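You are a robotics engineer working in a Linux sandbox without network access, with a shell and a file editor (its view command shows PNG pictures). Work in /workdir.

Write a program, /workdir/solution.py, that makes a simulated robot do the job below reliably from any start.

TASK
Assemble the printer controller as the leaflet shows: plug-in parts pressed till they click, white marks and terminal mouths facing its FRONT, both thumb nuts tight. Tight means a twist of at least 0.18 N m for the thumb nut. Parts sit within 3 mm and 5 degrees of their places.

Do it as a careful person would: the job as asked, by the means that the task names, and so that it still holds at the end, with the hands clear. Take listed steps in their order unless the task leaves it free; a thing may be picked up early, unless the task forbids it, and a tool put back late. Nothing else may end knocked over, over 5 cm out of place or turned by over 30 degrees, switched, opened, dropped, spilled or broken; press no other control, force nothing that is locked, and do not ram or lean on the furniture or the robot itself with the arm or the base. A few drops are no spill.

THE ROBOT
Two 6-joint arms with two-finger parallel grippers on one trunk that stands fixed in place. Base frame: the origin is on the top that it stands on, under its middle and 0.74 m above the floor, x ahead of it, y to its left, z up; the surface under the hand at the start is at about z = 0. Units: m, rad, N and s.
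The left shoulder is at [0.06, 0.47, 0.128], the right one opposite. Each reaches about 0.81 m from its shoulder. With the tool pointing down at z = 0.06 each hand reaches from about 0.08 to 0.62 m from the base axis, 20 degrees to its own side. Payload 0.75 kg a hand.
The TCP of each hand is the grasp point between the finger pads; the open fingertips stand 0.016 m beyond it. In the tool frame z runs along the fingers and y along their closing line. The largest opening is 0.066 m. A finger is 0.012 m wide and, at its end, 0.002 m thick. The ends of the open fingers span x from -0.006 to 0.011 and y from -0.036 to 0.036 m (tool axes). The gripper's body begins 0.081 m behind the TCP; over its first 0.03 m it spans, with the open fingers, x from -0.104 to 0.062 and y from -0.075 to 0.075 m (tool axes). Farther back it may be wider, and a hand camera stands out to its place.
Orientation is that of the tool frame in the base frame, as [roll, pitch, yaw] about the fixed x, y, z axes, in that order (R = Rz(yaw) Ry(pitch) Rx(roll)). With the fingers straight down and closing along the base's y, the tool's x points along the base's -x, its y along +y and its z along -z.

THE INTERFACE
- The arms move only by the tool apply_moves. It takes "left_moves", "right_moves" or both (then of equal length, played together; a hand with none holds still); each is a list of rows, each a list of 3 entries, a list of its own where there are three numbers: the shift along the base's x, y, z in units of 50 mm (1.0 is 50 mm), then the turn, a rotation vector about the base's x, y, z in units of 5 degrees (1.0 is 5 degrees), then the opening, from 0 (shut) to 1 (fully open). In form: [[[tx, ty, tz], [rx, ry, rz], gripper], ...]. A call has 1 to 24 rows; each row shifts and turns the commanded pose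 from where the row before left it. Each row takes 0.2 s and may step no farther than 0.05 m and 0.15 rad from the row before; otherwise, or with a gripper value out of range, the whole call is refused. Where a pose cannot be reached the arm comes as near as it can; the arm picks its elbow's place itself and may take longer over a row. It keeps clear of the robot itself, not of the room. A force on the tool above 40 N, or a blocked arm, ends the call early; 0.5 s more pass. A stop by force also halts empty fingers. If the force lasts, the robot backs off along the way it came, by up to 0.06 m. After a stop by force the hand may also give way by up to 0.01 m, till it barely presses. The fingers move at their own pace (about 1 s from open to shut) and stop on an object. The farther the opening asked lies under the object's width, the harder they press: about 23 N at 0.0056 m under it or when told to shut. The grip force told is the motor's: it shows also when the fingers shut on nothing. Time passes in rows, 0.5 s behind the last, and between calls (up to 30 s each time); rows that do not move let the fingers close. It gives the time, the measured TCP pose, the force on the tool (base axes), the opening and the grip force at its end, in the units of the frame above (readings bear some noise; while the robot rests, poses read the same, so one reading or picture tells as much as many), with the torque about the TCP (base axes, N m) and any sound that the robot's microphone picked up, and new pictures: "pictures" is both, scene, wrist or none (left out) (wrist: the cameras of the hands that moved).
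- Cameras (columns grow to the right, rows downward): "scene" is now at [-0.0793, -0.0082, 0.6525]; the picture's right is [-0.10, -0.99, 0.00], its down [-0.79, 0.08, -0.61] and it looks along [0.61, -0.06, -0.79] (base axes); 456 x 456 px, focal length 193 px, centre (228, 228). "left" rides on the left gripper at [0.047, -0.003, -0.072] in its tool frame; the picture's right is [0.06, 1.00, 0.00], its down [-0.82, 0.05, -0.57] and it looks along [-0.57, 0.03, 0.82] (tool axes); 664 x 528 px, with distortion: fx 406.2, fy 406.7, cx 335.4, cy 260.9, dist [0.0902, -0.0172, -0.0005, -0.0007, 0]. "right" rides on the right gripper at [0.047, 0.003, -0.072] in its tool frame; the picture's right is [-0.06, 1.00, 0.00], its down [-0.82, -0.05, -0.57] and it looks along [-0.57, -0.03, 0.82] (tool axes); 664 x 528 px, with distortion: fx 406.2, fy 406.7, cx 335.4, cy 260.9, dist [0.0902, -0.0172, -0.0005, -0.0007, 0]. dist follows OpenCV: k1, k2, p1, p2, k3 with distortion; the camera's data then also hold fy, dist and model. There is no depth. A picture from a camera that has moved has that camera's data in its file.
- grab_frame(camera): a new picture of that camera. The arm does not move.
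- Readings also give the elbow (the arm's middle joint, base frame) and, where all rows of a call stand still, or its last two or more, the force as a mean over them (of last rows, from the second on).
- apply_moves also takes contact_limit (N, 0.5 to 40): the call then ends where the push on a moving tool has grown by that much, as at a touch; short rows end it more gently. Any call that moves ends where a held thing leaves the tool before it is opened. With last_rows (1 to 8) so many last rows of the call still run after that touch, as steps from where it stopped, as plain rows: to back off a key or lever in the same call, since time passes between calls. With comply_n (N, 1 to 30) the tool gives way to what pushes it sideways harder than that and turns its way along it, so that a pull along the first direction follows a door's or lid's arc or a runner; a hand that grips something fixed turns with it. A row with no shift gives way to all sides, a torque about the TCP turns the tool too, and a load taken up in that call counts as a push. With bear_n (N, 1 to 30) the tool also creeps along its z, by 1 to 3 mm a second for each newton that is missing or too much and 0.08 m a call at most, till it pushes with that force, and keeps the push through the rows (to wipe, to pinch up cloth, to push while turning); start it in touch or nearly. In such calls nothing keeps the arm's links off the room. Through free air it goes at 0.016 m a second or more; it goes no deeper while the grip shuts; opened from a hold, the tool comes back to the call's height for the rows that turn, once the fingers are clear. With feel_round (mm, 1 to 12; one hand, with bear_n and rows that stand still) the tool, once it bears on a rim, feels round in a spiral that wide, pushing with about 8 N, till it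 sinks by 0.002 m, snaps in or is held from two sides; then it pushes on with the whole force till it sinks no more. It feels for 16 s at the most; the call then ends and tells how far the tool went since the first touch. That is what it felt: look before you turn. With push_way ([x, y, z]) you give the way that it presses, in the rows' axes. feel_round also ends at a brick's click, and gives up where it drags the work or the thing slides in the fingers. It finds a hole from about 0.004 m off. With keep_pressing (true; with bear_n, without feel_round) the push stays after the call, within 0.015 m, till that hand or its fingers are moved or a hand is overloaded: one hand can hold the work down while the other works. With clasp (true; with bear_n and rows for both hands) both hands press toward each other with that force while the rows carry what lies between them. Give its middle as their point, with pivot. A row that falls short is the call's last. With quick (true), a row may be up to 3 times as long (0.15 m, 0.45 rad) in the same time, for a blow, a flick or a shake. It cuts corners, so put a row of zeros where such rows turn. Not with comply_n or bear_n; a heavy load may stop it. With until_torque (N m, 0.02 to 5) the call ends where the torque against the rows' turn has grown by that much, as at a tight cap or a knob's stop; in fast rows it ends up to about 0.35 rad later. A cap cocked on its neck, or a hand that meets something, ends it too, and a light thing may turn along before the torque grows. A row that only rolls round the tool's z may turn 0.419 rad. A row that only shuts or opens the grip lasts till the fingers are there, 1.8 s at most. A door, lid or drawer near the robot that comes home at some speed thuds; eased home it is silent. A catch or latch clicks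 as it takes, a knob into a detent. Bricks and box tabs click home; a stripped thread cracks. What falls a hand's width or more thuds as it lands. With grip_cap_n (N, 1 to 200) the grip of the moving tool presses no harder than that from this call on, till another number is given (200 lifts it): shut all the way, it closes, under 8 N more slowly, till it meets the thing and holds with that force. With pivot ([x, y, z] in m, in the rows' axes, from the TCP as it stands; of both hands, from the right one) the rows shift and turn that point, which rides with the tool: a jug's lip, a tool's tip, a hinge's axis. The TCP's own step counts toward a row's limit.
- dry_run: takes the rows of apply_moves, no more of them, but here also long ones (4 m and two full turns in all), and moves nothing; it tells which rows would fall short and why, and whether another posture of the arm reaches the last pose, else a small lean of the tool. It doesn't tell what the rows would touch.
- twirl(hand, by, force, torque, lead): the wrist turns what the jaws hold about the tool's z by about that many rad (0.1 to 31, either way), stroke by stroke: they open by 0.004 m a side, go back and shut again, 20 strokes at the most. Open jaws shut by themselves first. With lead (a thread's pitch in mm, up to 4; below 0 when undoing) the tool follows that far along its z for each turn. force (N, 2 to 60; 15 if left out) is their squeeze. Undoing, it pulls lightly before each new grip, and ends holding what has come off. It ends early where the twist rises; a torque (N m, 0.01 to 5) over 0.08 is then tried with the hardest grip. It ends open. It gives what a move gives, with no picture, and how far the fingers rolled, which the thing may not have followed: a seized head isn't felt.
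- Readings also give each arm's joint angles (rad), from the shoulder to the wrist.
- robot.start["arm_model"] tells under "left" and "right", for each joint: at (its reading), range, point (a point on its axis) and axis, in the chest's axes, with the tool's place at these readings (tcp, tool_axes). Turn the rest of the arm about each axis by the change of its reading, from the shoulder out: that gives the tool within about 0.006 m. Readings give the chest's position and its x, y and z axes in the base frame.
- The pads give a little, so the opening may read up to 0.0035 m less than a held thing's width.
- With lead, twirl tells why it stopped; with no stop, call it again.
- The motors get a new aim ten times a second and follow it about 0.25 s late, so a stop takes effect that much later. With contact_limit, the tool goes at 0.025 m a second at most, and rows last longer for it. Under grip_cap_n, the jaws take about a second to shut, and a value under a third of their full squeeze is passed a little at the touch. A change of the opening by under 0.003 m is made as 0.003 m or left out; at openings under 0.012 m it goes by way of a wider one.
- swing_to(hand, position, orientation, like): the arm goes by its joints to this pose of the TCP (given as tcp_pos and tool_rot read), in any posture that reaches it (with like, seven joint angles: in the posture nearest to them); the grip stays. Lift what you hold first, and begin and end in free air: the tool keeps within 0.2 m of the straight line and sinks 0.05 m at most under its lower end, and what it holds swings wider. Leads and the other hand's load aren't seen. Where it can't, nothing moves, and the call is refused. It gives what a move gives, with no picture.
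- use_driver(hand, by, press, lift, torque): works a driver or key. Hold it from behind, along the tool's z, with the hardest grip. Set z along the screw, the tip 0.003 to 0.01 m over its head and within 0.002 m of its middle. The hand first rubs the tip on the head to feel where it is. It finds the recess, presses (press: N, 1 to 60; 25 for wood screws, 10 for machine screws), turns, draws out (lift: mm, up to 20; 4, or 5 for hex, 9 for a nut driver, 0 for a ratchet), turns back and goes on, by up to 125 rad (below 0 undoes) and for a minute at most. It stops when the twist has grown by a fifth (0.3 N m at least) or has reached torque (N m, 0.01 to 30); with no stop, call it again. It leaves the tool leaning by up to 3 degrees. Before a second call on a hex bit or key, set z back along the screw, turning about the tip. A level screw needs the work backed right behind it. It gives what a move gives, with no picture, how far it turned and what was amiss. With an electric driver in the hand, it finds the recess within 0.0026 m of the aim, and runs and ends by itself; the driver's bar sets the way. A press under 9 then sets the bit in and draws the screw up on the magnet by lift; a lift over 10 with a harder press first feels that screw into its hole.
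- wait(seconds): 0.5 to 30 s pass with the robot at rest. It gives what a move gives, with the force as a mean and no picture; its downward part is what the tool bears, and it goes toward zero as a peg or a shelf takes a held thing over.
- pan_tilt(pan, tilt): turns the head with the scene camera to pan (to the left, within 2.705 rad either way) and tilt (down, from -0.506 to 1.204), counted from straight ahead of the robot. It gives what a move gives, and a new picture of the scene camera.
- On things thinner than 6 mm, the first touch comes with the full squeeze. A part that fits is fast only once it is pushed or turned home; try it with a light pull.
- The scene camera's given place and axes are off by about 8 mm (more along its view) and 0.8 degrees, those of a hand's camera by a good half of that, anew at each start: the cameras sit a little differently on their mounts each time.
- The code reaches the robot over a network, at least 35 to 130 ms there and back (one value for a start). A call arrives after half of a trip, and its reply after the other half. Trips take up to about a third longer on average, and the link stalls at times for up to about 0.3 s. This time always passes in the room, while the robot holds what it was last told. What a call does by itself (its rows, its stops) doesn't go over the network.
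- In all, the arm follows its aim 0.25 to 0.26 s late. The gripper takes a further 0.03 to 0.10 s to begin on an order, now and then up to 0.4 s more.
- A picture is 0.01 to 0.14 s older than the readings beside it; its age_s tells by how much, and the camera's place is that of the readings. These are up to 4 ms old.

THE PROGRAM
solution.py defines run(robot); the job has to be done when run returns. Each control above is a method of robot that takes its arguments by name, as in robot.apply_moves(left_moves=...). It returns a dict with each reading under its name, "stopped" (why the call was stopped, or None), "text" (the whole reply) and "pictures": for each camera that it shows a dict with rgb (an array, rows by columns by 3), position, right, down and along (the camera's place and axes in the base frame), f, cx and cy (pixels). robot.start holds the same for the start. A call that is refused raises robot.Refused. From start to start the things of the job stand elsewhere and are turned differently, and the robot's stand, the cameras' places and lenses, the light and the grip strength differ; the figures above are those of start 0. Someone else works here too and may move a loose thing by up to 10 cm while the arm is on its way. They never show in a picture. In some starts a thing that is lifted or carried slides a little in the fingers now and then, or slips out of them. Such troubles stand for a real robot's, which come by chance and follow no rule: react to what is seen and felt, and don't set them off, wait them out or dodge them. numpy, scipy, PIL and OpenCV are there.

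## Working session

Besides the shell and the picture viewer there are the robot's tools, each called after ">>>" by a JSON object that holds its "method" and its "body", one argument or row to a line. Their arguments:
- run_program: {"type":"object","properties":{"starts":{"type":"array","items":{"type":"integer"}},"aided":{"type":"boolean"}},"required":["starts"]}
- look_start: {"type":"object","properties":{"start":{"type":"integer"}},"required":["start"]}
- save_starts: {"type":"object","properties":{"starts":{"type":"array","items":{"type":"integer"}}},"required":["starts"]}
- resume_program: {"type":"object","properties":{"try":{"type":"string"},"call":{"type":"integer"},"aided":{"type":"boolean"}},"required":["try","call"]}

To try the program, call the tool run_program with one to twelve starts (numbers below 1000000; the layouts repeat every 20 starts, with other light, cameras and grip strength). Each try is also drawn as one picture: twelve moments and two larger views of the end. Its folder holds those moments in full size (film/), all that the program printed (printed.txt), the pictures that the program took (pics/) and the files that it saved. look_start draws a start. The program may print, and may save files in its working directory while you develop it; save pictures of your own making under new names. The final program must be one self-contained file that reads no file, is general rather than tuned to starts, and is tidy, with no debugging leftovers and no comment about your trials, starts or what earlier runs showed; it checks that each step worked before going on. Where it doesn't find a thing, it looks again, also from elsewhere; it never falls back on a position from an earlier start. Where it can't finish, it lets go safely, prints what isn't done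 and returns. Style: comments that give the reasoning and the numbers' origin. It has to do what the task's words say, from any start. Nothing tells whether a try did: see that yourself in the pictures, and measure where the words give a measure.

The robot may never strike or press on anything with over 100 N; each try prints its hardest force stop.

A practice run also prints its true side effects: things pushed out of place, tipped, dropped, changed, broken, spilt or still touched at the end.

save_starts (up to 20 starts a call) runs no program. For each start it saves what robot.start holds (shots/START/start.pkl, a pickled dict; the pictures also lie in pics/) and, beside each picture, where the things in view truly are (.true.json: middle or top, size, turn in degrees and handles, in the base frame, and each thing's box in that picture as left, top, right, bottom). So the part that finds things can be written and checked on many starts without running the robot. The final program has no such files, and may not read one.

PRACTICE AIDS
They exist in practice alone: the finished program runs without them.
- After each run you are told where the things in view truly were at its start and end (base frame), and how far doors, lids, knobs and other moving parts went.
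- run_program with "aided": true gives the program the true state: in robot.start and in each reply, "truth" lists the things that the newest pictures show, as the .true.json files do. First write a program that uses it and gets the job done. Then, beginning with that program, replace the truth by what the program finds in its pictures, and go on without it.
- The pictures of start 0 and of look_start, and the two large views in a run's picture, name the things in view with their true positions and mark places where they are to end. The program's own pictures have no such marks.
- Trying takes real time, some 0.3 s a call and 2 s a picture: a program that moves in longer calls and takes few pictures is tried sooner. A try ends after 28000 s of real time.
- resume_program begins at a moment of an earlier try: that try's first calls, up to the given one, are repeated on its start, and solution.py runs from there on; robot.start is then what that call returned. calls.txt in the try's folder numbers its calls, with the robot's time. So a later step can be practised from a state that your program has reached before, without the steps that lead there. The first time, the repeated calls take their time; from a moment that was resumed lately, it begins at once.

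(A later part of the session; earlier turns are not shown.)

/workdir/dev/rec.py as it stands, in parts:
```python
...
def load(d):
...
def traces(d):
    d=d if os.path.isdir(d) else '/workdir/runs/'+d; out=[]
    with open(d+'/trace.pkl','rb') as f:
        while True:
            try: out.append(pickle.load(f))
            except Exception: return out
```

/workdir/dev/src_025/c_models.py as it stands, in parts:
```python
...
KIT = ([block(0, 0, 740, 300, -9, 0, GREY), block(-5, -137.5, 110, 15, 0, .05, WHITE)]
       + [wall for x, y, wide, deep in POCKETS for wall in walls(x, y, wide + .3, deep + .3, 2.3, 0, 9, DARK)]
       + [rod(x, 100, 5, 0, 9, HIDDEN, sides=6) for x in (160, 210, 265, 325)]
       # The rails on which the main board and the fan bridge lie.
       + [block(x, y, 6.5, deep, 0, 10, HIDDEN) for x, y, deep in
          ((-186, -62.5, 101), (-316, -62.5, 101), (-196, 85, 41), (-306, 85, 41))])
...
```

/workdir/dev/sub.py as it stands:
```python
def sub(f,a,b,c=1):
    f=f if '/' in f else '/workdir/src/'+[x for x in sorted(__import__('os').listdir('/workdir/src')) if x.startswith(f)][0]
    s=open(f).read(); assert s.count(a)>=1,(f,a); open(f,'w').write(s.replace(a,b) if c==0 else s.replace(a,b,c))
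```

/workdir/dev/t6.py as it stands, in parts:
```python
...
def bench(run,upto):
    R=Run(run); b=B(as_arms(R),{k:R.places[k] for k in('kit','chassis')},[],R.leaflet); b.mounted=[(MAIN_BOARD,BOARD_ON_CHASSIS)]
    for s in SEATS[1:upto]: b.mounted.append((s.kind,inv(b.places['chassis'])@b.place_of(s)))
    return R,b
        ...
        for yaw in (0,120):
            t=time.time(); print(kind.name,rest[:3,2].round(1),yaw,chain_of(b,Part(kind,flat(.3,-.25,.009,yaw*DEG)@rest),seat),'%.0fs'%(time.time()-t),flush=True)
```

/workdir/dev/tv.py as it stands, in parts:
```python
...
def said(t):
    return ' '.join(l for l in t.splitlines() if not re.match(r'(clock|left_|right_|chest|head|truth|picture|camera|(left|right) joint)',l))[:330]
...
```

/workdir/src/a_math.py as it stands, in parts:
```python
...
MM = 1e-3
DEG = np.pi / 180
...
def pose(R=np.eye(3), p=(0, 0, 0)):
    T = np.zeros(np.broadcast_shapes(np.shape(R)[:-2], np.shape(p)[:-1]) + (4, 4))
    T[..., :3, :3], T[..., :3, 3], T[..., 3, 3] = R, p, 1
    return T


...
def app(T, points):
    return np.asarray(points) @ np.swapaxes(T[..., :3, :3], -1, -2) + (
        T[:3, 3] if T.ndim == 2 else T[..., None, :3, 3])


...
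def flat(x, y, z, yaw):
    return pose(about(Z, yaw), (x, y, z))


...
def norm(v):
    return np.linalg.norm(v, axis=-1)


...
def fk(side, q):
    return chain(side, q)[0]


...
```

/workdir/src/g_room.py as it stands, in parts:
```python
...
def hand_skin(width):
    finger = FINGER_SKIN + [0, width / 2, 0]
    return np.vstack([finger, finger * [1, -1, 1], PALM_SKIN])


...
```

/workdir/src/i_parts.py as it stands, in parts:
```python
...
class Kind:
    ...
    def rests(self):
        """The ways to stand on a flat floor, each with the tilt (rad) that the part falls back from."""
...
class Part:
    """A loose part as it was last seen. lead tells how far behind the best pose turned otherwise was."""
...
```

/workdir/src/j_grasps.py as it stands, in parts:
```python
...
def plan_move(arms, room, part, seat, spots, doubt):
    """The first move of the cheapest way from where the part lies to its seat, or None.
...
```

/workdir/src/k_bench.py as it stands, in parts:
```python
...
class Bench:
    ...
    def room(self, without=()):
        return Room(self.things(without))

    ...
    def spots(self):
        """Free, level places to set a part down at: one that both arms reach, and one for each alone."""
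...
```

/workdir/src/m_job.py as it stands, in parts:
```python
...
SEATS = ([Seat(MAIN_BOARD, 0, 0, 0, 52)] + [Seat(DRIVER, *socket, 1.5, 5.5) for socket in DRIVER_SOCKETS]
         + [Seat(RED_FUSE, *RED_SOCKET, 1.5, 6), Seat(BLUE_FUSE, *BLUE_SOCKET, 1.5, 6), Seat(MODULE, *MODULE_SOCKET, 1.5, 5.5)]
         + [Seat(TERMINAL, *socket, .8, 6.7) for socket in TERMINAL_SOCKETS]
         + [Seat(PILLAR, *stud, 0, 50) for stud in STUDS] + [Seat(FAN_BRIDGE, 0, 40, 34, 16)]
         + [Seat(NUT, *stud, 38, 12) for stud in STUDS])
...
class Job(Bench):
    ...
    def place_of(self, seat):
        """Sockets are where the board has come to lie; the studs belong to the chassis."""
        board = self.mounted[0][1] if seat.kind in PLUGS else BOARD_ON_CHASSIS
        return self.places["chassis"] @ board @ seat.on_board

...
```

```bash
cd /workdir/dev; cat sub.py; python - <<'E'
from sub import sub
sub('j_grasps','initial=12 + 2 * tilt','initial=12 + 5 * tilt')
E
sed -i 's/flat(.3,-.25,.009/flat(.2,-.33,0/' t6.py
(timeout 500 python t6.py 17 14 > /tmp/a.txt 2>&1 &  timeout 500 python t6.py 7 3 > /tmp/b.txt 2>&1; wait); cat /tmp/a.txt /tmp/b.txt; cat ../src/d_view.py
```

```text
def sub(f,a,b,c=1):
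    f=f if '/' in f else '/workdir/src/'+[x for x in sorted(__import__('os').listdir('/workdir/src')) if x.startswith(f)][0]
    s=open(f).read(); assert s.count(a)>=1,(f,a); open(f,'w').write(s.replace(a,b) if c==0 else s.replace(a,b,c))
thumb nut [ 0. -0.  1.] 0 1.2r w26 0>0! 1s
thumb nut [ 0. -0.  1.] 120 1.2r w26 0>0! 1s
thumb nut [ 0.  0. -1.] 0 NONE 1s
thumb nut [ 0.  0. -1.] 120 NONE 1s
thumb nut [-1.  -0.2 -0. ] 0 23.8r w26 8>13 t90 | 4.0r w26 25>39 t27 | 0.3r w26 0>0! 3s
thumb nut [-1.  -0.2 -0. ] 120 5.5r w26 30>31 t27 | 0.3r w26 0>0! 2s
pillar [ 0. -0.  1.] 0 0.1r w14 0>0! 3s
pillar [ 0. -0.  1.] 120 0.1r w14 0>0! 3s
pillar [ 1.  -0.2  0. ] 0 NONE 2s
pillar [ 1.  -0.2  0. ] 120 NONE 2s
blue fuse [-1.  0.  0.] 0 NONE 1s
blue fuse [-1.  0.  0.] 120 NONE 1s
blue fuse [ 0. -1.  0.] 0 6.4r w5 0>0 t89 | 4.0r w5 52>37! 2s
blue fuse [ 0. -1.  0.] 120 6.4r w5 0>0 t89 | 4.0r w5 52>37! 2s
blue fuse [ 0.  0. -1.] 0 NONE 1s
blue fuse [ 0.  0. -1.] 120 NONE 1s
motor driver [ 0. -0.  1.] 0 0.6r w15 14>14! 1s
motor driver [ 0. -0.  1.] 120 0.6r w14 14>14! 0s
motor driver [ 0.  0. -1.] 0 25.5r w25 29>30 t119 | 4.6l w15 30>47 t27 | 0.2l w15 7>7! 4s
motor driver [ 0.  0. -1.] 120 25.5r w25 30>30 t119 | 23.6l w25 0>0 t105 | 23.6l w25 0>0 t105 | 23.6l w25 0>0 t105 | 23.6l w25 0>0 t105 | 23.6l w25 0>0 t105 9s
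motor driver [ 0.  -0.9 -0.5] 0 24.9r w21 2>2 t117 | 5.1r w14 49>39 t27 | 0.2l w15 7>7! 3s
motor driver [ 0.  -0.9 -0.5] 120 6.2r w21 34>54 t27 | 0.4r w15 15>14! 1s
motor driver [-1.   0.  -0.3] 0 24.0r w25 0>0 t105 | 23.6l w25 0>0 t105 | 23.6l w25 0>0 t105 | 23.6l w25 0>0 t105 | 23.6l w25 0>0 t105 | 23.6l w25 0>0 t105 8s
motor driver [-1.   0.  -0.3] 120 5.8r w25 37>39 t27 | 0.4r w15 14>14! 1s
motor driver [ 1.   0.  -0.3] 0 5.5r w25 30>47 t27 | 0.4r w15 14>14! 1s
motor driver [ 1.   0.  -0.3] 120 5.4r w25 37>39 t27 | 0.4r w15 14>14! 1s
motor driver [ 0.   1.  -0.3] 0 5.1r w21 31>47 t27 | 0.4r w15 14>14! 1s
motor driver [ 0.   1.  -0.3] 120 24.0r w21 1>1 t106 | 4.6l w14 31>47 t27 | 0.2l w15 7>7! 4s


# --------------------------------------------------------------- pictures

def ramp(value, lo, hi):
    return np.clip((value - lo) / (hi - lo), 0, 1)


def tint_of(colours):
    """Brightness, and the tint as red against green and blue against yellow."""
    r, g, b = np.moveaxis(colours, -1, 0)
    light = (r + g + b) / 3
    return light, np.stack([r - g, b - (r + g) / 2], -1) / (3 * light[..., None] + .12)


def likeness(colours):
    """How well each colour fits each material, from 0 to 1, along a new last axis.

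    Colours are in units of the kit board's own colour, which takes out the
    camera's cast and gain. Shading then changes only the brightness, and glare
    or blur only the saturation, so the coloured materials go by their hue.
    """
    light, shade = tint_of(colours)
    u, v = np.moveaxis(shade, -1, 0)
    strength, hue = np.hypot(u, v), np.arctan2(v, u) / DEG

    def tint(middle, half, least):
        off = abs((hue - middle + 180) % 360 - 180)
        return ramp(strength, .5 * least, 1.4 * least) * ramp(off, half + 7, half - 7)

    plain = ramp(strength, .2, .1)
    nothing = np.zeros_like(light)
    return np.stack([nothing, tint(108, 24, .14), tint(54, 28, .11), tint(205, 38, .1), tint(-33, 18, .26),
                     tint(-64, 14, .22), plain * ramp(light, .75, .35),
                     ramp(strength, .12, .06) * ramp(light, .9, 1.3), ramp(strength, .1, .04), nothing], -1)


class View:
    """An undistorted picture with the camera's pose and the pixels that nothing hides."""
    lens_maps = {}

    def __init__(self, picture, T, white=(160, 160, 160)):
        self.T, self.white = T, np.float32(white)
        self.f = np.array([picture["f"], picture.get("fy", picture["f"])])
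        self.c = np.array([picture["cx"], picture["cy"]])
        rgb = np.ascontiguousarray(picture["rgb"][..., :3])
        self.size = np.array(rgb.shape[1::-1])
        lens = (*self.f, *self.c, *picture.get("dist", (0, 0, 0, 0)))
        if lens not in self.lens_maps:
            K = np.array([[lens[0], 0, lens[2]], [0, lens[1], lens[3]], [0, 0, 1]])
            self.lens_maps[lens] = cv2.initUndistortRectifyMap(
                K, np.array(lens[4:], float), None, K, rgb.shape[1::-1], cv2.CV_32FC2)[0]
        source = self.lens_maps[lens]
        self.rgb = cv2.GaussianBlur(cv2.remap(rgb, source, None, cv2.INTER_CUBIC), (0, 0), .6)
        self.free = self.lit = ((source > 4) & (source < self.size - 5)).all(2).astype(np.uint8)

    def project(self, P):
        return P[..., :2] / np.maximum(P[..., 2:], 1e-4) * self.f + self.c

    def pixels(self, world_points):
        return self.project(app(inv(self.T), world_points))

    def rays(self, px):
        return np.concatenate([(px - self.c) / self.f, np.ones(px.shape[:-1] + (1,))], -1)

    def at(self, image, px):
        u, v = np.moveaxis(np.clip(px + .5, 0, self.size - 1).astype(int), -1, 0)
        return image[v, u]

    def is_free(self, px):
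        return self.at(self.free, px) > 0

    def shows(self, P):
        return (P[..., 2] > .015) & self.is_free(self.project(P))

    def colours(self, px):
        count = px[..., 0].size
        grid = np.resize(np.float32(px).reshape(-1, 2), (count // 1024 + 1, 1024, 2))
        found = cv2.remap(self.rgb, grid, None, cv2.INTER_LINEAR).reshape(-1, 3)[:count]
        return found.reshape(px.shape[:-1] + (3,)) / self.white

    def cover(self, pieces, M, margin=3):
        """Mask of the pixels that these pieces cover, with a margin in pixels."""
        mask = np.zeros_like(self.free)
        for lo, hi, _, _ in pieces:
            P = app(M, np.vstack([lo, hi]) * MM)
            ahead = P[:, 2] > .01
            if ahead.any():
                a, b = P[ahead][:, None], P[~ahead][None]
                cuts = a + (b - a) * ((a[..., 2:] - .01) / (a[..., 2:] - b[..., 2:]))
                px = self.project(np.vstack([P[ahead], cuts.reshape(-1, 3)]))
                cv2.fillConvexPoly(mask, cv2.convexHull(np.int32(np.round(px))), 1)
        return cv2.dilate(mask, cv2.getStructuringElement(cv2.MORPH_ELLIPSE, (2 * margin + 1,) * 2))

    def hide(self, pieces, M, margin=3):
        self.free = self.free & (1 - self.cover(pieces, M, margin))

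    def creases(self):
        """Every edge in the picture, strong or faint, as a complex number of size up to 1.

        Its angle is twice that of the edge's normal, so it does not matter which side is the brighter.
        """
        tones = np.sqrt(self.rgb / self.white + .02)
        slope = (cv2.Sobel(tones, -1, 1, 0) + 1j * cv2.Sobel(tones, -1, 0, 1)) / 8
        twice = np.sum(slope ** 2, -1)
        size = np.sqrt(abs(twice)) + 1e-6
        return twice / cv2.dilate(size, np.ones((5, 5))) ** 2 * ramp(size, .004, .016) * self.free


def seek_edges(view, px, normal, material, reach):
    """How far along its normal each expected edge lies in the picture, and how sure that is.

    Of the steps in colour within reach, the one is taken whose two sides look
    most like the materials that belong there. Otherwise the close edges of a
    socket's wall or of a fin would all settle on the same strong step.
    """
    steps = np.arange(-reach - 2, reach + 3)
    line = px[:, None] + steps[None, :, None] * normal[:, None]
    colours, rows = view.colours(line), np.arange(len(px))
    fits = likeness(colours)
    first, second = fits[rows, :, material[0]], fits[rows, :, material[1]]
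    lead = first - second
    gate = .15 + (lead[:, :-4] + lead[:, 1:-3] - lead[:, 3:-1] - lead[:, 4:]) / 2
    crease = (material[0] == material[1]) & (material[0] != ANY) & (material[0] < DARK)
    gate[crease] = .4 * np.minimum(first[crease, :-4], first[crease, 4:])
    slope = norm(colours[:, 2:] - colours[:, :-2]) / 2
    left, middle, right = slope[:, :-2], slope[:, 1:-1], slope[:, 2:]
    merit = (middle >= left) * (middle > right) * view.is_free(line[:, 2:-2]) * np.sqrt(middle) * gate
    best = (merit * np.exp(-(steps[2:-2] / reach) ** 2)).argmax(1)
    left, middle, right, merit = (a[rows, best] for a in (left, middle, right, merit))
    fine = np.clip(.5 * (left - right) / np.minimum(left - 2 * middle + right, -1e-6), -.5, .5)
    return best - reach + fine, ramp(middle, .015, .06) * ramp(merit, 0, .1)


def nudge(T, step, pivot):
    """T shifted by step[:3] and turned by step[3:] about the pivot."""
    R = rot(step[3:])
    return pose(R, pivot - R @ pivot + step[:3]) @ T


def gap_between(T, T0, pivot):
    """The step that nudges T0 into T."""
    D = T @ inv(T0)
    return np.concatenate([(D[..., :3, :3] @ pivot[..., None])[..., 0] + D[..., :3, 3] - pivot,
                           rotvec(D[..., :3, :3])], -1)


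class Fit:
    """The pose at which a solid's edges lie on those of one or more pictures.

    leeway tells how far (m, rad) it may well be from the first guess, or from the
    expected pose; it holds the pose in the ways that the pictures leave open. T is the result, agreed
    the share of edge points found within a pixel and count their number, and
    firmness the information on a nudge about pivot.
    """

    def __init__(self, solid, views, T, reaches=(6, 4, 3, 2), leeway=(.01, .3), pivot=None, expected=None):
        self.T, self.agreed, self.count = T, 0., 0
        self.pivot = app(T, solid.middle) if pivot is None else pivot
        self.firmness = np.zeros((6, 6))
        hold = np.repeat(leeway, 6 // len(leeway)) ** -2.
        for reach in reaches:
            found = [self.match(solid, view, reach) for view in views]
            found = [f for f in found if f is not None]
            if not found:
                return
            for scale in (.5, .33, .25):
                misses, J, sure = (np.concatenate(a) for a in zip(*(self.misses(*f[:-1]) for f in found)))
                # Neighbouring points share their errors: each counts like a miss of 2 pixels.
                weight = sure / (1 + (misses / max(.7, scale * reach)) ** 2) ** 2 / 4
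                self.firmness = J.T @ (J * weight[:, None])
                pull = J.T @ (weight * misses) - hold * gap_between(self.T, T if expected is None else expected, self.pivot)
                self.T = nudge(self.T, np.linalg.solve(self.firmness + np.diag(hold), pull), self.pivot)
            # A crease within one material may well be too faint to see; it counts only where it shows.
            due = (sure > .2) | np.concatenate([f[-1] for f in found])
            self.count = due.sum()
            self.agreed = np.sum((abs(misses) < 1) & (sure > .2)) / max(self.count, 1)

    @property
    def merit(self):
        return self.count * (2 * self.agreed - 1)

    def match(self, solid, view, reach):
        M = inv(view.T) @ self.T
        i, normal, material = solid.edges(view, M)
        if len(i) < 8:
            return None
        px = view.project(app(M, solid.points[i]))
        off, sure = seek_edges(view, px, normal, material, reach)
        return view, solid.points[i], normal, px + off[:, None] * normal, sure, material[0] != material[1]

    def misses(self, view, points, normal, target, sure):
        world = app(self.T, points)
        P = app(inv(view.T), world)
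        slope = normal * view.f / P[:, 2:]
        slope = np.c_[slope, -np.sum(slope * P[:, :2], 1) / P[:, 2]] @ view.T[:3, :3].T
        return (np.sum((target - view.project(P)) * normal, 1),
                np.c_[slope, np.cross(world - self.pivot, slope)], sure)


def grid(*axes):
    return np.stack(np.meshgrid(*axes, indexing="ij"), -1).reshape(-1, len(axes))


def best_changes(view, things, changes, count=1):
    """Of many changes to the camera frame, those under which the things' colours fall into place.

    things are pairs of a solid and its pose. The test is a coarse one, made a
    few pixels to either side of each edge, to bring Fit within its reach.
    """
    points, normals, materials = [], [], []
    for solid, T in things:
        M = inv(view.T) @ T
        i, normal, material = solid.edges(view, M)
        keep = material[0] != material[1]
        points.append(app(M, solid.points[i[keep]]))
        normals.append(normal[keep])
        materials.append(material.T[keep])
    points, normals, materials = np.vstack(points), np.vstack(normals), np.vstack(materials)
    if len(points) < 20:
        return []
    few = np.linspace(0, len(points) - 1, min(len(points), 250)).astype(int)
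    points, normals, (a, b) = points[few], normals[few], materials[few].T
    fits = likeness(cv2.GaussianBlur(view.rgb, (0, 0), 1.5)[::2, ::2] / view.white) * view.free[::2, ::2, None]
    scores = []
    for some in np.array_split(changes, len(changes) // 1000 + 1):
        px, score = view.project(app(some, points)), 0
        for side in (-1, 1):
            u, v = np.moveaxis(np.clip(px + 3 * side * normals, 0, view.size - 1).astype(int) // 2, -1, 0)
            score = score + side * (fits[v, u, b] - fits[v, u, a]).mean(1)
        scores.append(score)
    scores, best = np.concatenate(scores), []
    probe = view.project(app(changes, points[::50]))
    for _ in range(count):
        k = scores.argmax()
        best.append(changes[k])
        scores[norm(probe - probe[k]).max(1) < 15] = -9
    return best
```

```bash
cd /workdir/dev; cat q10.py; cat ../src/a_math.py | sed -n 55,129p; ls ../shots
```

```text
from lib import *
class B(Job):
    def __init__(s,arms,places,parts): s.arms,s.places,s.parts,s.leaflet,s.mounted=arms,places,parts,places['kit']@pose(p=[0,.187,-.009]),[]
for st in map(int,sys.argv[1:]):
    L,arms,places,mk=calibrated(st); parts=[Part(KINDS[k],T,0,a) for k,T,w,a in pickle.load(open(f'/tmp/parts{st}.pkl','rb')) if a>.5]; b=B(arms,places,parts)
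    for seat in [SEATS[k] for k in (0,1,3,6,8,9,12,13,14,15,16,17)]:
        k=seat.kind; c=[Part(k,places[LARGE[k]])] if k in LARGE else [p for p in parts if p.kind is k]
        if not c: continue
        p=c[SEATS.index(seat)%len(c)]; t=time.time(); m=plan_move(list(arms.values()),b.room([p,LARGE.get(k)]),p,b.place_of(seat),b.spots(),0)
        print(st,k.name[:6],'tilt %d'%(p.tilt/DEG),'%.1fs'%(time.time()-t),m and '%.1f %s final %d w%.0f gap %.1f lean %d %d end tilt %d'%(m.cost,m.arm.side,m.final,m.width/MM,m.gap/MM,angle((m.start@m.grasp)[:3,2],-Z)/DEG,angle((m.end@m.grasp)[:3,2],-Z)/DEG,angle(m.end[:3,2],Z)/DEG))
        if k is MAIN_BOARD: b.mounted.append((k,BOARD_ON_CHASSIS)); b.places={n:T for n,T in places.items() if n!='board'}
def yaw_of(T):
    return np.arctan2(T[1, 0], T[0, 0])


def norm(v):
    return np.linalg.norm(v, axis=-1)


def unit(v):
    return v / np.maximum(norm(v), 1e-12)[..., None]


def angle(a, b):
    return np.arccos(np.clip(np.sum(unit(a) * unit(b), -1), -1, 1))


def turn_onto(a, b):
    """The smallest rotation that takes direction a to direction b."""
    return rot(unit(np.cross(a, b + 1e-9 * (X + Y))) * angle(a, b)[..., None])


def blend(A, B, shares):
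    """Poses on the straight way from A to B."""
    shares = np.asarray(shares, float)[:, None]
    turn = rotvec(B[:3, :3] @ A[:3, :3].T)
    return pose(rot(shares * turn) @ A[:3, :3], A[:3, 3] + shares * (B[:3, 3] - A[:3, 3]))


# ------------------------------------------------------------- kinematics
# Both arms are the same chain, Rz Ry Ry Rz Ry Rz; lengths and ranges are
# those of robot.start["arm_model"].
SHOULDER = {"left": np.array([.06, .47, .128]), "right": np.array([.06, -.47, .128])}
UPPER_ARM, FOREARM, HAND = np.array([.05955, 0, .3]), .3, .1998
# The ranges are narrowed by 0.08 rad, and keep away from the straight elbow and the straight wrist.
Q_LOW = np.array([-2.97, -1.73, .7, -1.9, .3, -2.97])
Q_HIGH = np.array([2.97, 1.14, 3.02, 1.9, 2.12, 2.97])
DOWN = about(Y, np.pi)


def chain(side, q):
    """Tool pose, joint axes and a point on each axis."""
    R, axes = np.eye(3), []
    frames = []
    for j, axis in enumerate((Z, Y, Y, Z, Y, Z)):
        R = R @ about(axis, q[..., j])
        frames.append(R)
        axes.append(R @ axis)
    elbow = SHOULDER[side] + frames[1] @ UPPER_ARM
    wrist = elbow + FOREARM * axes[3]
    points = np.broadcast_arrays(SHOULDER[side], SHOULDER[side], elbow, wrist, wrist, wrist)
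    return pose(R, wrist + HAND * axes[5]), np.stack(axes, -2), np.stack(points, -2)


def fk(side, q):
    return chain(side, q)[0]


def jacobian(side, q, point=(0, 0, 0)):
    T, axes, points = chain(side, q)
    return np.vstack([np.cross(axes, app(T, point) - points).T, axes.T])


def ik(side, T):
    """Joint angles with the elbow up and the wrist bent down; beyond reach the arm is straight."""
    w = T[..., :3, 3] - HAND * T[..., :3, 2] - SHOULDER[side]
    upper, crank = norm(UPPER_ARM), np.arctan2(UPPER_ARM[0], UPPER_ARM[2])
    cos = (norm(w) ** 2 - upper ** 2 - FOREARM ** 2) / (2 * upper * FOREARM)
    bend = np.arccos(np.clip(cos, -1, 1))
    q1 = np.arctan2(w[..., 1], w[..., 0])
    lift = np.arctan2(norm(w[..., :2]), w[..., 2]) - np.arctan2(
        FOREARM * np.sin(bend), upper + FOREARM * np.cos(bend))
    W = about(Y, -lift - bend) @ about(Z, -q1) @ T[..., :3, :3]
    return np.stack([q1, lift - crank, bend + crank, np.arctan2(W[..., 1, 2], W[..., 0, 2]),
                     np.arccos(np.clip(W[..., 2, 2], -1, 1)),
                     np.arctan2(W[..., 2, 1], -W[..., 2, 0])], -1)
0
1
10
11
12
13
14
15
16
17
18
19
2
3
4
5
6
7
8
9
```

```bash
cd /workdir/dev; python - <<'E'
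from lib import *
import json
# all small parts ever seen in truth that are off the pockets
seen={}
for d in sorted(glob.glob('/workdir/runs/009_*')+glob.glob('/workdir/runs/025_*')):
    L=load(d); st=d.split('start')[1]
    for r in L[:200]:
        for u in r.get('truth',[]):
            if max(u['size'])<.04 and (u['tilt']>10 or u['foot_top_z'][0]<.005): seen.setdefault(st,{})[u['name'][:14],tuple(np.round(u['centre'][:2],2))]=u['tilt']
for s in range(20):
    for f in glob.glob(f'/workdir/shots/{s}/pics/*.true.json'):
        j=json.load(open(f)); j=j if isinstance(j,list) else j.get('things',j.get('objects',[]))
        for u in j:
            if max(u['size'])<.04 and (u.get('tilt',0)>10 or u['foot_top_z'][0]<.005): seen.setdefault(str(s),{})[u['name'][:14],tuple(np.round(u['centre'][:2],2))]=u.get('tilt',0)
for s in sorted(seen,key=int): print(s,'; '.join('%s %.2f,%.2f t%d'%(n,*p,t) for (n,p),t in seen[s].items()))
E
```

```text
0 flat fuse 0.49,-0.34 t90; flat fuse 0.47,-0.28 t90; terminal block 0.14,-0.18 t90; terminal block 0.13,-0.32 t90; terminal block 0.24,-0.29 t90
1 motor driver 0.51,-0.29 t60; flat fuse 0.47,-0.23 t90; flat fuse 0.30,-0.37 t114; terminal block 0.21,-0.30 t90; terminal block 0.05,-0.30 t90; terminal block 0.24,-0.36 t90; terminal block 0.24,-0.14 t90
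2 motor driver 0.30,-0.38 t105; flat fuse 0.40,-0.27 t90; terminal block 0.21,-0.12 t90; terminal block 0.24,-0.38 t90; terminal block 0.21,-0.22 t90; terminal block 0.16,-0.21 t90; flat fuse 0.34,-0.24 t90
3 flat fuse 0.30,-0.28 t90; flat fuse 0.34,-0.25 t90; terminal block 0.25,-0.14 t90; terminal block 0.22,-0.36 t90; terminal block 0.16,-0.28 t90
4 terminal block 0.04,-0.09 t90; terminal block 0.12,-0.30 t90; terminal block 0.03,-0.20 t90; terminal block 0.16,-0.26 t90; flat fuse 0.29,-0.19 t90; flat fuse 0.25,-0.30 t90
5 bridge pillar 0.51,-0.10 t90; motor driver 0.30,-0.40 t117; flat fuse 0.50,-0.29 t90; terminal block 0.07,-0.14 t90; terminal block 0.10,-0.30 t90; terminal block 0.20,-0.29 t90; terminal block 0.20,-0.36 t90; flat fuse 0.33,-0.27 t90
6 motor driver 0.52,-0.27 t105; flat fuse 0.29,-0.38 t70; flat fuse 0.33,-0.22 t90; terminal block 0.11,-0.12 t90; terminal block 0.07,-0.27 t90; terminal block 0.20,-0.38 t90; terminal block 0.17,-0.27 t180
7 motor driver 0.44,-0.22 t25; motor driver 0.52,-0.31 t117; flat fuse 0.40,-0.31 t90; flat fuse 0.32,-0.27 t90; terminal block 0.15,-0.16 t90; terminal block 0.08,-0.25 t90; terminal block 0.07,-0.30 t90
8 motor driver 0.52,-0.23 t105; flat fuse 0.29,-0.34 t90; flat fuse 0.48,-0.28 t90; terminal block 0.11,-0.04 t90; terminal block 0.20,-0.28 t90; terminal block 0.18,-0.20 t96; terminal block 0.06,-0.23 t90
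9 motor driver 0.51,-0.32 t60; flat fuse 0.32,-0.27 t90; flat fuse 0.40,-0.37 t115; terminal block 0.24,-0.13 t90; terminal block 0.20,-0.29 t90; terminal block 0.06,-0.27 t90
10 bridge pillar 0.51,0.09 t58; motor driver 0.45,-0.16 t19; flat fuse 0.37,-0.37 t90; terminal block 0.25,-0.13 t90; terminal block 0.22,-0.36 t90; terminal block 0.15,-0.25 t90; terminal block 0.20,-0.30 t90; flat fuse 0.30,-0.27 t90; motor driver 0.47,-0.14 t11
11 motor driver 0.46,-0.40 t105; motor driver 0.51,-0.27 t105; flat fuse 0.49,-0.24 t90; flat fuse 0.29,-0.21 t90; terminal block 0.12,-0.18 t90; terminal block 0.22,-0.25 t90; terminal block 0.21,-0.34 t90
12 motor driver 0.42,-0.38 t0; flat fuse 0.29,-0.32 t90; flat fuse 0.34,-0.37 t90; terminal block 0.07,-0.12 t90; terminal block 0.15,-0.38 t90; terminal block -0.01,-0.29 t90
13 flat fuse 0.35,-0.38 t90; flat fuse 0.24,-0.37 t90; terminal block 0.15,-0.16 t90; terminal block 0.18,-0.34 t90; terminal block 0.09,-0.22 t90; terminal block 0.02,-0.32 t90
14 motor driver 0.30,-0.38 t7; motor driver 0.42,-0.40 t105; flat fuse 0.44,-0.30 t90; terminal block 0.15,-0.16 t90; terminal block 0.11,-0.32 t90; terminal block 0.20,-0.36 t90; terminal block 0.15,-0.29 t90
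15 motor driver 0.43,-0.11 t27; motor driver 0.29,-0.34 t60; flat fuse 0.33,-0.28 t90; flat fuse 0.39,-0.33 t90; terminal block 0.14,-0.09 t90; terminal block 0.12,-0.16 t90; terminal block 0.18,-0.24 t90
16 bridge pillar 0.51,-0.01 t69; motor driver 0.50,-0.28 t60; flat fuse 0.32,-0.38 t90; terminal block 0.20,-0.19 t90; terminal block 0.25,-0.39 t90; terminal block 0.24,-0.34 t90; terminal block 0.18,-0.32 t180; flat fuse 0.29,-0.23 t90; thumb nut 0.44,-0.38 t90
17 flat fuse 0.35,-0.38 t74; terminal block 0.12,-0.12 t90; terminal block 0.18,-0.34 t60; terminal block 0.19,-0.26 t90; terminal block 0.23,-0.39 t90
18 motor driver 0.51,-0.27 t60; flat fuse 0.36,-0.39 t90; flat fuse 0.46,-0.33 t90; terminal block 0.10,-0.28 t90; terminal block 0.16,-0.27 t90; thumb nut 0.46,-0.38 t52; terminal block 0.24,-0.29 t90; terminal block 0.21,-0.18 t90
19 motor driver 0.52,-0.34 t105; terminal block 0.21,-0.14 t90; terminal block 0.25,-0.29 t90; terminal block 0.15,-0.34 t90; terminal block 0.21,-0.39 t180; flat fuse 0.28,-0.21 t90; flat fuse 0.34,-0.29 t90
```

```bash
cd /workdir/dev; cat oor.py; grep -n "ROBOT = " -A3 src_025/g_room.py; python - <<'E'
from lib import *
from tv import said
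for d in sorted(glob.glob('/workdir/runs/0[12]*')):
    try: tr=traces(d)
    except Exception: continue
    last=None
    for t in tr:
        if t['kind']=='send' and 'out of reach' in t['reply']:
            T=fk(t['side'],t['q']); P=app(T,hand_skin(.066)); out=[]
            for c in ((0,0),(.06,-.47),(.06,.47)):
                k=norm(P[:,:2]-c).argmin(); out.append('%.0f@%.0f'%(norm(P[k,:2]-c)/MM,P[k,2]/MM))
            print(d[14:],t['n'],t['side'][0],t['q'].round(2),T[:3,3].round(2),out,said(t['reply'])[:150])
E
```

```text
from lib import *
from tv import said
import collections
ok=[];bad=[]
for run in ['025_start%d'%s for s in (1,2,4,8,10,13)]:
    for t in traces(run):
        if t['kind']=='send':
            if "robot's body" in t['reply']: bad.append((t['side'],t['q'],t['aim']))
            elif not t['stopped']: ok.append((t['side'],t['q']))
def feats(side,q):
    T,ax,pts=chain(side,q); S=SHOULDER[side]
    P=app(T,hand_skin(.066)); d=norm(P[:,:2]-S[:2]); k=d.argmin()
    dp=norm(P[:,:2]); kp=dp.argmin()
    line=T[:3,3]-np.linspace(0,.2,21)[:,None]*T[:3,2]
    return np.r_[d[k],P[k,2],dp[kp],P[kp,2],norm(line[:,:2]-S[:2]).min(),norm(line[:,:2]).min(),norm(pts[3][:2]),q[2]],app(inv(T),P[k])
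seen=set()
for s,q,a in bad:
    key=tuple(q.round(1))
    if key in seen: continue
    seen.add(key); f,p=feats(s,q); print(s,(f*[1e3]*1).round(0)[:7],q[2].round(2),(p*1e3).round(),q.round(2))
F=np.array([feats(s,q)[0] for s,q in ok[::2]])
print(len(F))
for j in (0,2,4,5,6): 
    k=F[:,j].argsort()[[0,3,10,30,100]]; print(j,(F[k]*1e3).round()[:,[j,1 if j==0 else 3,7]].tolist())
37:ROBOT = [rod(0, 0, 120, 0, 700, DARK)] + [
38-    piece for y in (-470, 470) for piece in (rod(60, y, 245, 0, 25, DARK), rod(60, y, 150, 0, 190, DARK))]
39-
40-
013_start5 99 r [0.86 0.98 0.24 0.19 1.94 1.68] [ 0.4  -0.02  0.15] ['342@222', '485@210', '546@231'] right hand out of reach, approached as far as the arm can: row 20 (row 20: the arm is stretched; short by 0.003 m and 0.035 rad)
016_start5 86 r [0.87 0.95 0.23 0.15 1.98 1.51] [ 0.39 -0.03  0.17] ['344@245', '477@235', '548@244'] right hand out of reach, approached as far as the arm can: row 17 (row 17: the arm is stretched; short by 0.004 m and 0.035 rad)
019_start4 53 r [ 2.05  0.57  0.79 -0.33  2.14 -1.53] [-0.09 -0.06  0.23] ['70@306', '387@318', '470@300'] right hand out of reach, approached as far as the arm can: row 18 (row 18: the arm would meet the robot's body; short by 0.017 m and 0.087 rad)
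025_start1 1594 r [ 1.28 -0.22  2.7  -0.83  0.97 -0.82] [ 0.22 -0.35  0.04] ['264@73', '101@92', '724@206'] right hand out of reach, approached as far as the arm can: row 1 (row 1: the arm would meet the robot's body; short by 0.005 m and 0.0 rad) stops so f
025_start1 1706 r [ 1.51 -0.08  2.66 -0.93  1.2   2.67] [ 0.22 -0.34  0.06] ['230@179', '109@125', '695@204'] right hand out of reach, approached as far as the arm can: row 16 (row 16: the arm would meet the robot's body; short by 0.012 m and 0.052 rad) stops 
025_start1 1733 r [ 1.51 -0.08  2.65 -0.93  1.21  2.68] [ 0.22 -0.34  0.06] ['230@178', '109@125', '695@203'] right hand out of reach, approached as far as the arm can: row 14 (row 14: the arm would meet the robot's body; short by 0.012 m and 0.052 rad) stops 
025_start1 1760 r [ 1.51 -0.08  2.66 -0.94  1.2   2.68] [ 0.22 -0.34  0.06] ['232@177', '109@112', '696@202'] right hand out of reach, approached as far as the arm can: row 22 (row 22: the arm would meet the robot's body; short by 0.012 m and 0.052 rad) stops 
025_start1 1792 r [ 1.44 -0.23  2.72 -0.86  1.06 -0.65] [ 0.21 -0.35  0.05] ['257@71', '96@101', '721@71'] right hand out of reach, approached as far as the arm can: row 1 (row 1: the arm would meet the robot's body; short by 0.005 m and 0.0 rad) stops so f
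025_start1 1821 r [ 1.48 -0.16  2.68 -0.9   1.14  2.6 ] [ 0.21 -0.34  0.06] ['243@192', '104@115', '708@216'] right hand out of reach, approached as far as the arm can: row 16 (row 16: the arm would meet the robot's body; short by 0.006 m and 0.035 rad) stops 
025_start1 1848 r [ 1.43 -0.22  2.71 -0.83  1.05 -0.66] [ 0.21 -0.35  0.05] ['254@72', '97@100', '717@72'] right hand out of reach, approached as far as the arm can: row 1 (row 1: the arm would meet the robot's body; short by 0.005 m and 0.017 rad) stops so
025_start1 1888 r [ 1.32 -0.23  2.71 -0.83  0.97 -0.79] [ 0.22 -0.35  0.04] ['263@74', '98@91', '724@74'] right hand out of reach, approached as far as the arm can: row 1 (row 1: the arm would meet the robot's body; short by 0.005 m and 0.0 rad) stops so f
025_start1 1919 r [ 1.41 -0.17  2.7  -0.89  1.07  2.49] [ 0.22 -0.35  0.05] ['253@192', '100@92', '715@214'] right hand out of reach, approached as far as the arm can: row 3 (row 3: the arm would meet the robot's body; short by 0.004 m and 0.0 rad) stops so f
025_start1 1947 r [ 1.52 -0.08  2.66 -0.93  1.21  2.67] [ 0.22 -0.34  0.06] ['230@178', '110@113', '695@202'] right hand out of reach, approached as far as the arm can: row 18 (row 18: the arm would meet the robot's body; short by 0.01 m and 0.052 rad) stops s
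025_start1 1991 r [ 1.31 -0.22  2.71 -0.82  0.97 -0.8 ] [ 0.22 -0.35  0.04] ['263@73', '99@91', '723@73'] right hand out of reach, approached as far as the arm can: row 1 (row 1: the arm would meet the robot's body; short by 0.005 m and 0.0 rad) stops so f
025_start1 2022 r [ 1.32 -0.23  2.7  -0.82  0.97 -0.8 ] [ 0.22 -0.35  0.04] ['261@76', '100@92', '721@76'] right hand out of reach, approached as far as the arm can: row 3 (row 3: the arm would meet the robot's body; short by 0.003 m and 0.0 rad) stops so f
025_start1 2051 r [ 1.41 -0.18  2.71 -0.9   1.07  2.49] [ 0.22 -0.35  0.05] ['255@193', '100@93', '716@214'] right hand out of reach, approached as far as the arm can: row 3 (row 3: the arm would meet the robot's body; short by 0.004 m and 0.0 rad) stops so f
025_start1 2085 r [ 1.28 -0.23  2.71 -0.83  0.96 -0.82] [ 0.22 -0.35  0.04] ['266@75', '99@92', '726@75'] right hand out of reach, approached as far as the arm can: row 1 (row 1: the arm would meet the robot's body; short by 0.004 m and 0.0 rad) stops so f
025_start1 2115 r [ 1.44 -0.17  2.69 -0.87  1.09  2.5 ] [ 0.21 -0.35  0.05] ['249@193', '101@93', '712@215'] right hand out of reach, approached as far as the arm can: row 2 (row 2: the arm would meet the robot's body; short by 0.005 m and 0.0 rad) stops so f
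025_start10 933 r [ 1.71 -0.14  2.69 -0.93  1.16  2.66] [ 0.19 -0.31  0.06] ['243@211', '103@113', '694@104'] right hand out of reach, approached as far as the arm can: row 15 (row 15: the arm would meet the robot's body; short by 0.007 m and 0.035 rad)
025_start2 1303 r [ 2.68 -0.08  2.25 -0.14  1.56  0.34] [-0.08 -0.37  0.1 ] ['296@156', '159@190', '767@156'] right hand out of reach, approached as far as the arm can: row 7 (row 7: the arm would meet the robot's body; short by 0.001 m and 0.087 rad)
025_start2 3857 r [ 2.07 -0.25  2.47  0.3   1.38  0.38] [-0.06 -0.38  0.08] ['209@136', '102@119', '683@136'] right hand out of reach, approached as far as the arm can: row 19 (row 19: the arm would meet the robot's body; short by 0.006 m and 0.017 rad) stops 
025_start2 3884 r [ 2.14 -0.3   2.5   0.27  1.32  0.32] [-0.06 -0.38  0.08] ['218@145', '103@112', '691@145'] right hand out of reach, approached as far as the arm can: row 20 (row 20: the arm would meet the robot's body; short by 0.012 m and 0.052 rad) stops 
025_start2 3912 r [ 2.11 -0.2   2.47  0.3   1.37  0.31] [-0.06 -0.38  0.07] ['213@122', '105@110', '686@122'] right hand out of reach, approached as far as the arm can: row 21 (row 21: the arm would meet the robot's body; short by 0.012 m and 0.035 rad) stops 
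025_start2 3939 r [ 2.11 -0.19  2.46  0.3   1.37  0.48] [-0.06 -0.38  0.07] ['212@123', '102@116', '685@123'] right hand out of reach, approached as far as the arm can: row 21 (row 21: the arm would meet the robot's body; short by 0.011 m and 0.035 rad) stops 
025_start2 3964 r [ 2.14 -0.25  2.48  0.29  1.35  0.36] [-0.06 -0.38  0.08] ['217@134', '104@114', '690@134'] right hand out of reach, approached as far as the arm can: row 20 (row 20: the arm would meet the robot's body; short by 0.007 m and 0.017 rad) stops 
025_start2 3993 r [ 2.13 -0.28  2.5   0.29  1.34  0.3 ] [-0.06 -0.38  0.08] ['218@139', '103@111', '691@139'] right hand out of reach, approached as far as the arm can: row 20 (row 20: the arm would meet the robot's body; short by 0.008 m and 0.035 rad) stops 
025_start2 4019 r [ 2.17 -0.16  2.44  0.27  1.38  0.39] [-0.07 -0.38  0.07] ['215@122', '111@114', '687@122'] right hand out of reach, approached as far as the arm can: row 21 (row 21: the arm would meet the robot's body; short by 0.005 m and 0.017 rad) stops 
025_start2 4047 r [ 2.13 -0.14  2.44  0.29  1.39  0.27] [-0.06 -0.38  0.07] ['212@114', '113@109', '685@114'] right hand out of reach, approached as far as the arm can: row 21 (row 21: the arm would meet the robot's body; short by 0.003 m and 0.017 rad) stops 
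025_start2 4074 r [ 2.11 -0.16  2.45  0.29  1.39  0.27] [-0.06 -0.38  0.07] ['211@115', '110@109', '684@115'] right hand out of reach, approached as far as the arm can: row 20 (row 20: the arm would meet the robot's body; short by 0.003 m and 0.017 rad) stops 
025_start2 4099 r [ 2.14 -0.22  2.47  0.3   1.36  0.38] [-0.07 -0.38  0.07] ['217@128', '104@113', '690@128'] right hand out of reach, approached as far as the arm can: row 21 (row 21: the arm would meet the robot's body; short by 0.012 m and 0.035 rad) stops 
025_start2 4125 r [ 2.16 -0.23  2.47  0.26  1.35  0.33] [-0.06 -0.38  0.07] ['216@133', '108@112', '689@133'] right hand out of reach, approached as far as the arm can: row 21 (row 21: the arm would meet the robot's body; short by 0.009 m and 0.035 rad) stops 
025_start2 4152 r [ 2.13 -0.18  2.45  0.28  1.38  0.23] [-0.06 -0.38  0.07] ['214@122', '112@108', '686@122'] right hand out of reach, approached as far as the arm can: row 20 (row 20: the arm would meet the robot's body; short by 0.006 m and 0.017 rad) stops 
025_start2 4181 r [ 2.07 -0.23  2.48  0.31  1.36  0.28] [-0.06 -0.38  0.07] ['209@128', '105@110', '682@128'] right hand out of reach, approached as far as the arm can: row 20 (row 20: the arm would meet the robot's body; short by 0.01 m and 0.035 rad) stops s
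025_start2 4209 r [ 2.13 -0.24  2.48  0.28  1.35  0.26] [-0.06 -0.38  0.07] ['216@133', '108@109', '689@133'] right hand out of reach, approached as far as the arm can: row 20 (row 20: the arm would meet the robot's body; short by 0.008 m and 0.035 rad) stops 
025_start2 4236 r [ 2.15 -0.2   2.45  0.27  1.37  0.23] [-0.06 -0.38  0.07] ['216@128', '115@110', '687@128'] right hand out of reach, approached as far as the arm can: row 20 (row 20: the arm would meet the robot's body; short by 0.008 m and 0.035 rad) stops 
025_start2 4265 r [ 2.06 -0.22  2.48  0.31  1.37  0.26] [-0.06 -0.38  0.07] ['208@124', '105@109', '681@124'] right hand out of reach, approached as far as the arm can: row 20 (row 20: the arm would meet the robot's body; short by 0.006 m and 0.017 rad) stops 
025_start4 76 r [ 2.05  0.3   1.05 -0.27  2.04 -1.24] [-0.08 -0.1   0.28] ['73@310', '326@355', '508@367'] right hand out of reach, approached as far as the arm can: row 12 (row 12: the arm would meet the robot's body; short by 0.011 m and 0.017 rad)
025_start8 1642 r [-0.08 -0.21  2.8   1.15  1.1  -2.63] [ 0.21 -0.32  0.06] ['355@53', '97@89', '786@53'] right hand out of reach, approached as far as the arm can: row 19 (row 19: the arm would meet the robot's body; short by 0.01 m and 0.017 rad) stops s
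025_start8 1783 r [-0.   -0.27  2.83  1.18  1.   -2.54] [ 0.21 -0.32  0.06] ['351@46', '96@89', '782@46'] right hand out of reach, approached as far as the arm can: row 16 (row 16: the arm would meet the robot's body; short by 0.007 m and 0.017 rad) stops 
025_start8 1951 r [-0.01 -0.2   2.8   1.19  1.05 -2.59] [ 0.21 -0.31  0.06] ['346@48', '100@87', '777@48'] right hand out of reach, approached as far as the arm can: row 16 (row 16: the arm would meet the robot's body; short by 0.011 m and 0.052 rad) stops 
025_start8 2080 r [-0.01 -0.27  2.82  1.15  1.01 -2.52] [ 0.21 -0.32  0.06] ['352@46', '95@90', '783@46'] right hand out of reach, approached as far as the arm can: row 22 (row 22: the arm would meet the robot's body; short by 0.011 m and 0.017 rad) stops 
025_start8 2263 l [-0.96  0.97  0.25 -0.07  1.86 -2.56] [ 0.38 -0.01  0.15] ['306@216', '502@218', '458@277'] left hand out of reach, approached as far as the arm can: row 12 (row 12: the arm is stretched; short by 0.007 m and 0.0 rad) stops so far: 1, the har
025_start8 3817 r [ 2.16 -0.21  2.48  0.3   1.33  0.44] [-0.07 -0.38  0.07] ['219@125', '103@110', '692@125'] right hand out of reach, approached as far as the arm can: row 13 (row 13: the arm would meet the robot's body; short by 0.013 m and 0.035 rad) stops 
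025_start8 3840 r [ 2.16 -0.21  2.46  0.29  1.36  0.6 ] [-0.07 -0.38  0.07] ['219@131', '101@120', '693@131'] right hand out of reach, approached as far as the arm can: row 14 (row 14: the arm would meet the robot's body; short by 0.007 m and 0.035 rad) stops 
025_start8 3868 r [ 2.2  -0.33  2.47  0.22  1.35  0.23] [-0.06 -0.38  0.08] ['226@161', '112@169', '697@161'] right hand out of reach, approached as far as the arm can: row 15 (row 15: the arm would meet the robot's body; short by 0.006 m and 0.035 rad) stops 
025_start8 3894 r [ 2.13 -0.2   2.46  0.29  1.38  0.37] [-0.06 -0.38  0.07] ['214@124', '105@114', '688@124'] right hand out of reach, approached as far as the arm can: row 18 (row 18: the arm would meet the robot's body; short by 0.007 m and 0.035 rad) stops 
025_start8 3917 r [ 2.07 -0.28  2.48  0.26  1.38  0.11] [-0.05 -0.38  0.08] ['214@142', '108@166', '686@142'] right hand out of reach, approached as far as the arm can: row 9 (row 9: the arm would meet the robot's body; short by 0.018 m and 0.087 rad) stops so
025_start8 3940 r [ 2.41 -0.22  2.34  0.23  1.54  0.16] [-0.08 -0.4   0.11] ['278@288', '131@95', '742@159'] right hand out of reach, approached as far as the arm can: row 15 (row 15: the arm would meet the robot's body; short by 0.006 m and 0.035 rad) stops 
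025_start8 3966 r [ 2.39 -0.2   2.33  0.05  1.49  0.14] [-0.07 -0.37  0.1 ] ['266@165', '136@187', '722@165'] right hand out of reach, approached as far as the arm can: row 13 (row 13: the arm would meet the robot's body; short by 0.009 m and 0.035 rad) stops 
025_start8 3992 r [ 2.09 -0.2   2.48  0.31  1.35  0.38] [-0.06 -0.38  0.07] ['210@122', '103@109', '684@122'] right hand out of reach, approached as far as the arm can: row 13 (row 13: the arm would meet the robot's body; short by 0.014 m and 0.052 rad) stops 
025_start8 4015 r [ 2.31 -0.25  2.36  0.29  1.52  0.48] [-0.08 -0.4   0.11] ['242@163', '114@153', '711@163'] right hand out of reach, approached as far as the arm can: row 14 (row 14: the arm would meet the robot's body; short by 0.011 m and 0.052 rad) stops 
025_start8 4041 r [ 2.12 -0.33  2.52  0.29  1.31  0.25] [-0.06 -0.38  0.08] ['220@147', '103@109', '693@147'] right hand out of reach, approached as far as the arm can: row 16 (row 16: the arm would meet the robot's body; short by 0.004 m and 0.017 rad) stops 
025_start8 4066 r [ 2.14 -0.25  2.49  0.3   1.31  0.26] [-0.06 -0.38  0.07] ['218@134', '109@105', '690@134'] right hand out of reach, approached as far as the arm can: row 19 (row 19: the arm would meet the robot's body; short by 0.017 m and 0.087 rad) stops 
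025_start8 4091 r [ 2.06 -0.18  2.48  0.33  1.34  0.39] [-0.06 -0.38  0.07] ['208@115', '103@106', '682@115'] right hand out of reach, approached as far as the arm can: row 11 (row 11: the arm would meet the robot's body; short by 0.009 m and 0.052 rad) stops 
025_start8 4114 r [ 2.11 -0.19  2.47  0.31  1.36  0.57] [-0.06 -0.38  0.07] ['215@121', '100@116', '689@120'] right hand out of reach, approached as far as the arm can: row 15 (row 15: the arm would meet the robot's body; short by 0.007 m and 0.035 rad) stops 
```

```bash
cd /workdir/dev; cat > t11.py <<'E'
from t6 import *
R,b=bench('025_start10',10); b.places['kit']=b.places['kit']@pose(p=[-.08,0,0]); seat=SEATS[10]; kind=seat.kind
b.things0=b.things
def things(without=()): return [(p,T) for p,T in b.things0(without) if p is not KIT]
b.things=things
pts=[(.15,-.38),(.02,-.32),(.11,-.32),(.05,-.3),(.15,-.34),(.2,-.38),(.04,-.09),(.11,-.04)]
for xy in pts[int(sys.argv[1])::2]:
    out=[]
    for rest,tip in kind.rests[:2]:
        for yaw in (0,60,120,180,240,300):
            m=plan_move(list(b.arms.values()),b.room(),Part(kind,flat(*xy,0,yaw*DEG)@rest),b.place_of(seat),b.spots(),0)
            out.append('%.0f'%m.cost if m else '-')
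    print(xy,' '.join(out),flush=True)
E
(timeout 500 python t11.py 0 > /tmp/a.txt 2>&1 &  timeout 500 python t11.py 1 > /tmp/b.txt 2>&1; wait); cat /tmp/a.txt /tmp/b.txt; python - <<'E'
import json,glob
for f in glob.glob('/workdir/shots/12/pics/*.true.json'):
    j=json.load(open(f)); j=j if isinstance(j,list) else j.get('things')
    for u in j:
        if 'terminal' in u['name']: print(f[-22:],u)
E
```

```text
(0.15, -0.38) - - 9 - 4 9 - 9 5 - 11 -
(0.11, -0.32) 7 6 7 5 4 4 9 8 4 4 10 10
(0.15, -0.34) 7 6 7 4 4 4 8 8 4 4 10 10
(0.04, -0.09) 9 5 4 4 7 8 9 4 10 10 9 8
(0.02, -0.32) 7 7 6 7 4 4 22 8 8 4 4 10
(0.05, -0.3) 7 6 6 7 4 4 22 8 4 4 4 10
(0.2, -0.38) 6 6 7 4 4 7 8 4 4 4 10 22
(0.11, -0.04) 7 7 4 4 7 7 8 4 4 9 23 8
cs/000_scene.true.json {'name': 'terminal block', 'centre': [0.069, -0.124, 0.007], 'size': [0.018, 0.013, 0.022], 'yaw': 9.0, 'tilt': 90, 'foot_top_z': [0.0, 0.013], 'box': [255, 251, 262, 257]}
cs/000_scene.true.json {'name': 'terminal block', 'centre': [0.151, -0.384, 0.007], 'size': [0.018, 0.013, 0.022], 'yaw': 131.0, 'tilt': 90, 'foot_top_z': [0.0, 0.013], 'box': [319, 224, 326, 231]}
cs/000_scene.true.json {'name': 'terminal block', 'centre': [-0.013, -0.291, 0.007], 'size': [0.018, 0.013, 0.022], 'yaw': -116.0, 'tilt': 90, 'foot_top_z': [0.0, 0.013], 'box': [307, 270, 314, 278]}
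cs/000_right.true.json {'name': 'terminal block', 'centre': [0.069, -0.124, 0.007], 'size': [0.018, 0.013, 0.022], 'yaw': 9.0, 'tilt': 90, 'foot_top_z': [0.0, 0.013]}
cs/000_right.true.json {'name': 'terminal block', 'centre': [0.151, -0.384, 0.007], 'size': [0.018, 0.013, 0.022], 'yaw': 131.0, 'tilt': 90, 'foot_top_z': [0.0, 0.013]}
cs/000_right.true.json {'name': 'terminal block', 'centre': [-0.013, -0.291, 0.007], 'size': [0.018, 0.013, 0.022], 'yaw': -116.0, 'tilt': 90, 'foot_top_z': [0.0, 0.013]}
ics/000_left.true.json {'name': 'terminal block', 'centre': [0.069, -0.124, 0.007], 'size': [0.018, 0.013, 0.022], 'yaw': 9.0, 'tilt': 90, 'foot_top_z': [0.0, 0.013]}
ics/000_left.true.json {'name': 'terminal block', 'centre': [0.151, -0.384, 0.007], 'size': [0.018, 0.013, 0.022], 'yaw': 131.0, 'tilt': 90, 'foot_top_z': [0.0, 0.013]}
ics/000_left.true.json {'name': 'terminal block', 'centre': [-0.013, -0.291, 0.007], 'size': [0.018, 0.013, 0.022], 'yaw': -116.0, 'tilt': 90, 'foot_top_z': [0.0, 0.013]}
```

>>> {"method": "look_start", "body": {
  "start": 12
}}

```text
clock: 0.0
left_tcp_pos: [0.3482, 0.0565, 0.2175]
left_tool_rot: [3.128, -0.009, 3.138]
left_wrist_force: [0.6, -0.2, 0.4]
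left_ft_torque: [0.04, 0.02, 0.01]
left_grip_width: 0.0661
left_grasp_force: 0.0
left_joint angles: [0.962, 0.592, 0.0, 0.731, 0.0, 1.836, 0.958]
left_elbow: [0.184, 0.2921, 0.344]
right_tcp_pos: [0.3098, -0.2809, 0.3067]
right_tool_rot: [-3.133, -0.01, -3.138]
right_wrist_force: [-0.9, -0.2, -0.1]
right_ft_torque: [0.03, -0.03, 0.02]
right_grip_width: 0.0661
right_grasp_force: 0.1
right_joint angles: [0.648, -0.113, 0.0, 1.436, -0.002, 1.833, 0.644]
right_elbow: [0.08, -0.455, 0.433]
chest position: [-0.0, -0.0001, 0.1281]
chest axes: [[1.0, 0.0004, 0.0], [-0.0004, 1.0, 0.0], [0.0, 0.0, 1.0]]
head pan, tilt: [-0.089, 1.138]
pictures: runs/026_start12/pics/000_scene.png, runs/026_start12/pics/000_right.png, runs/026_start12/pics/000_left.png
```

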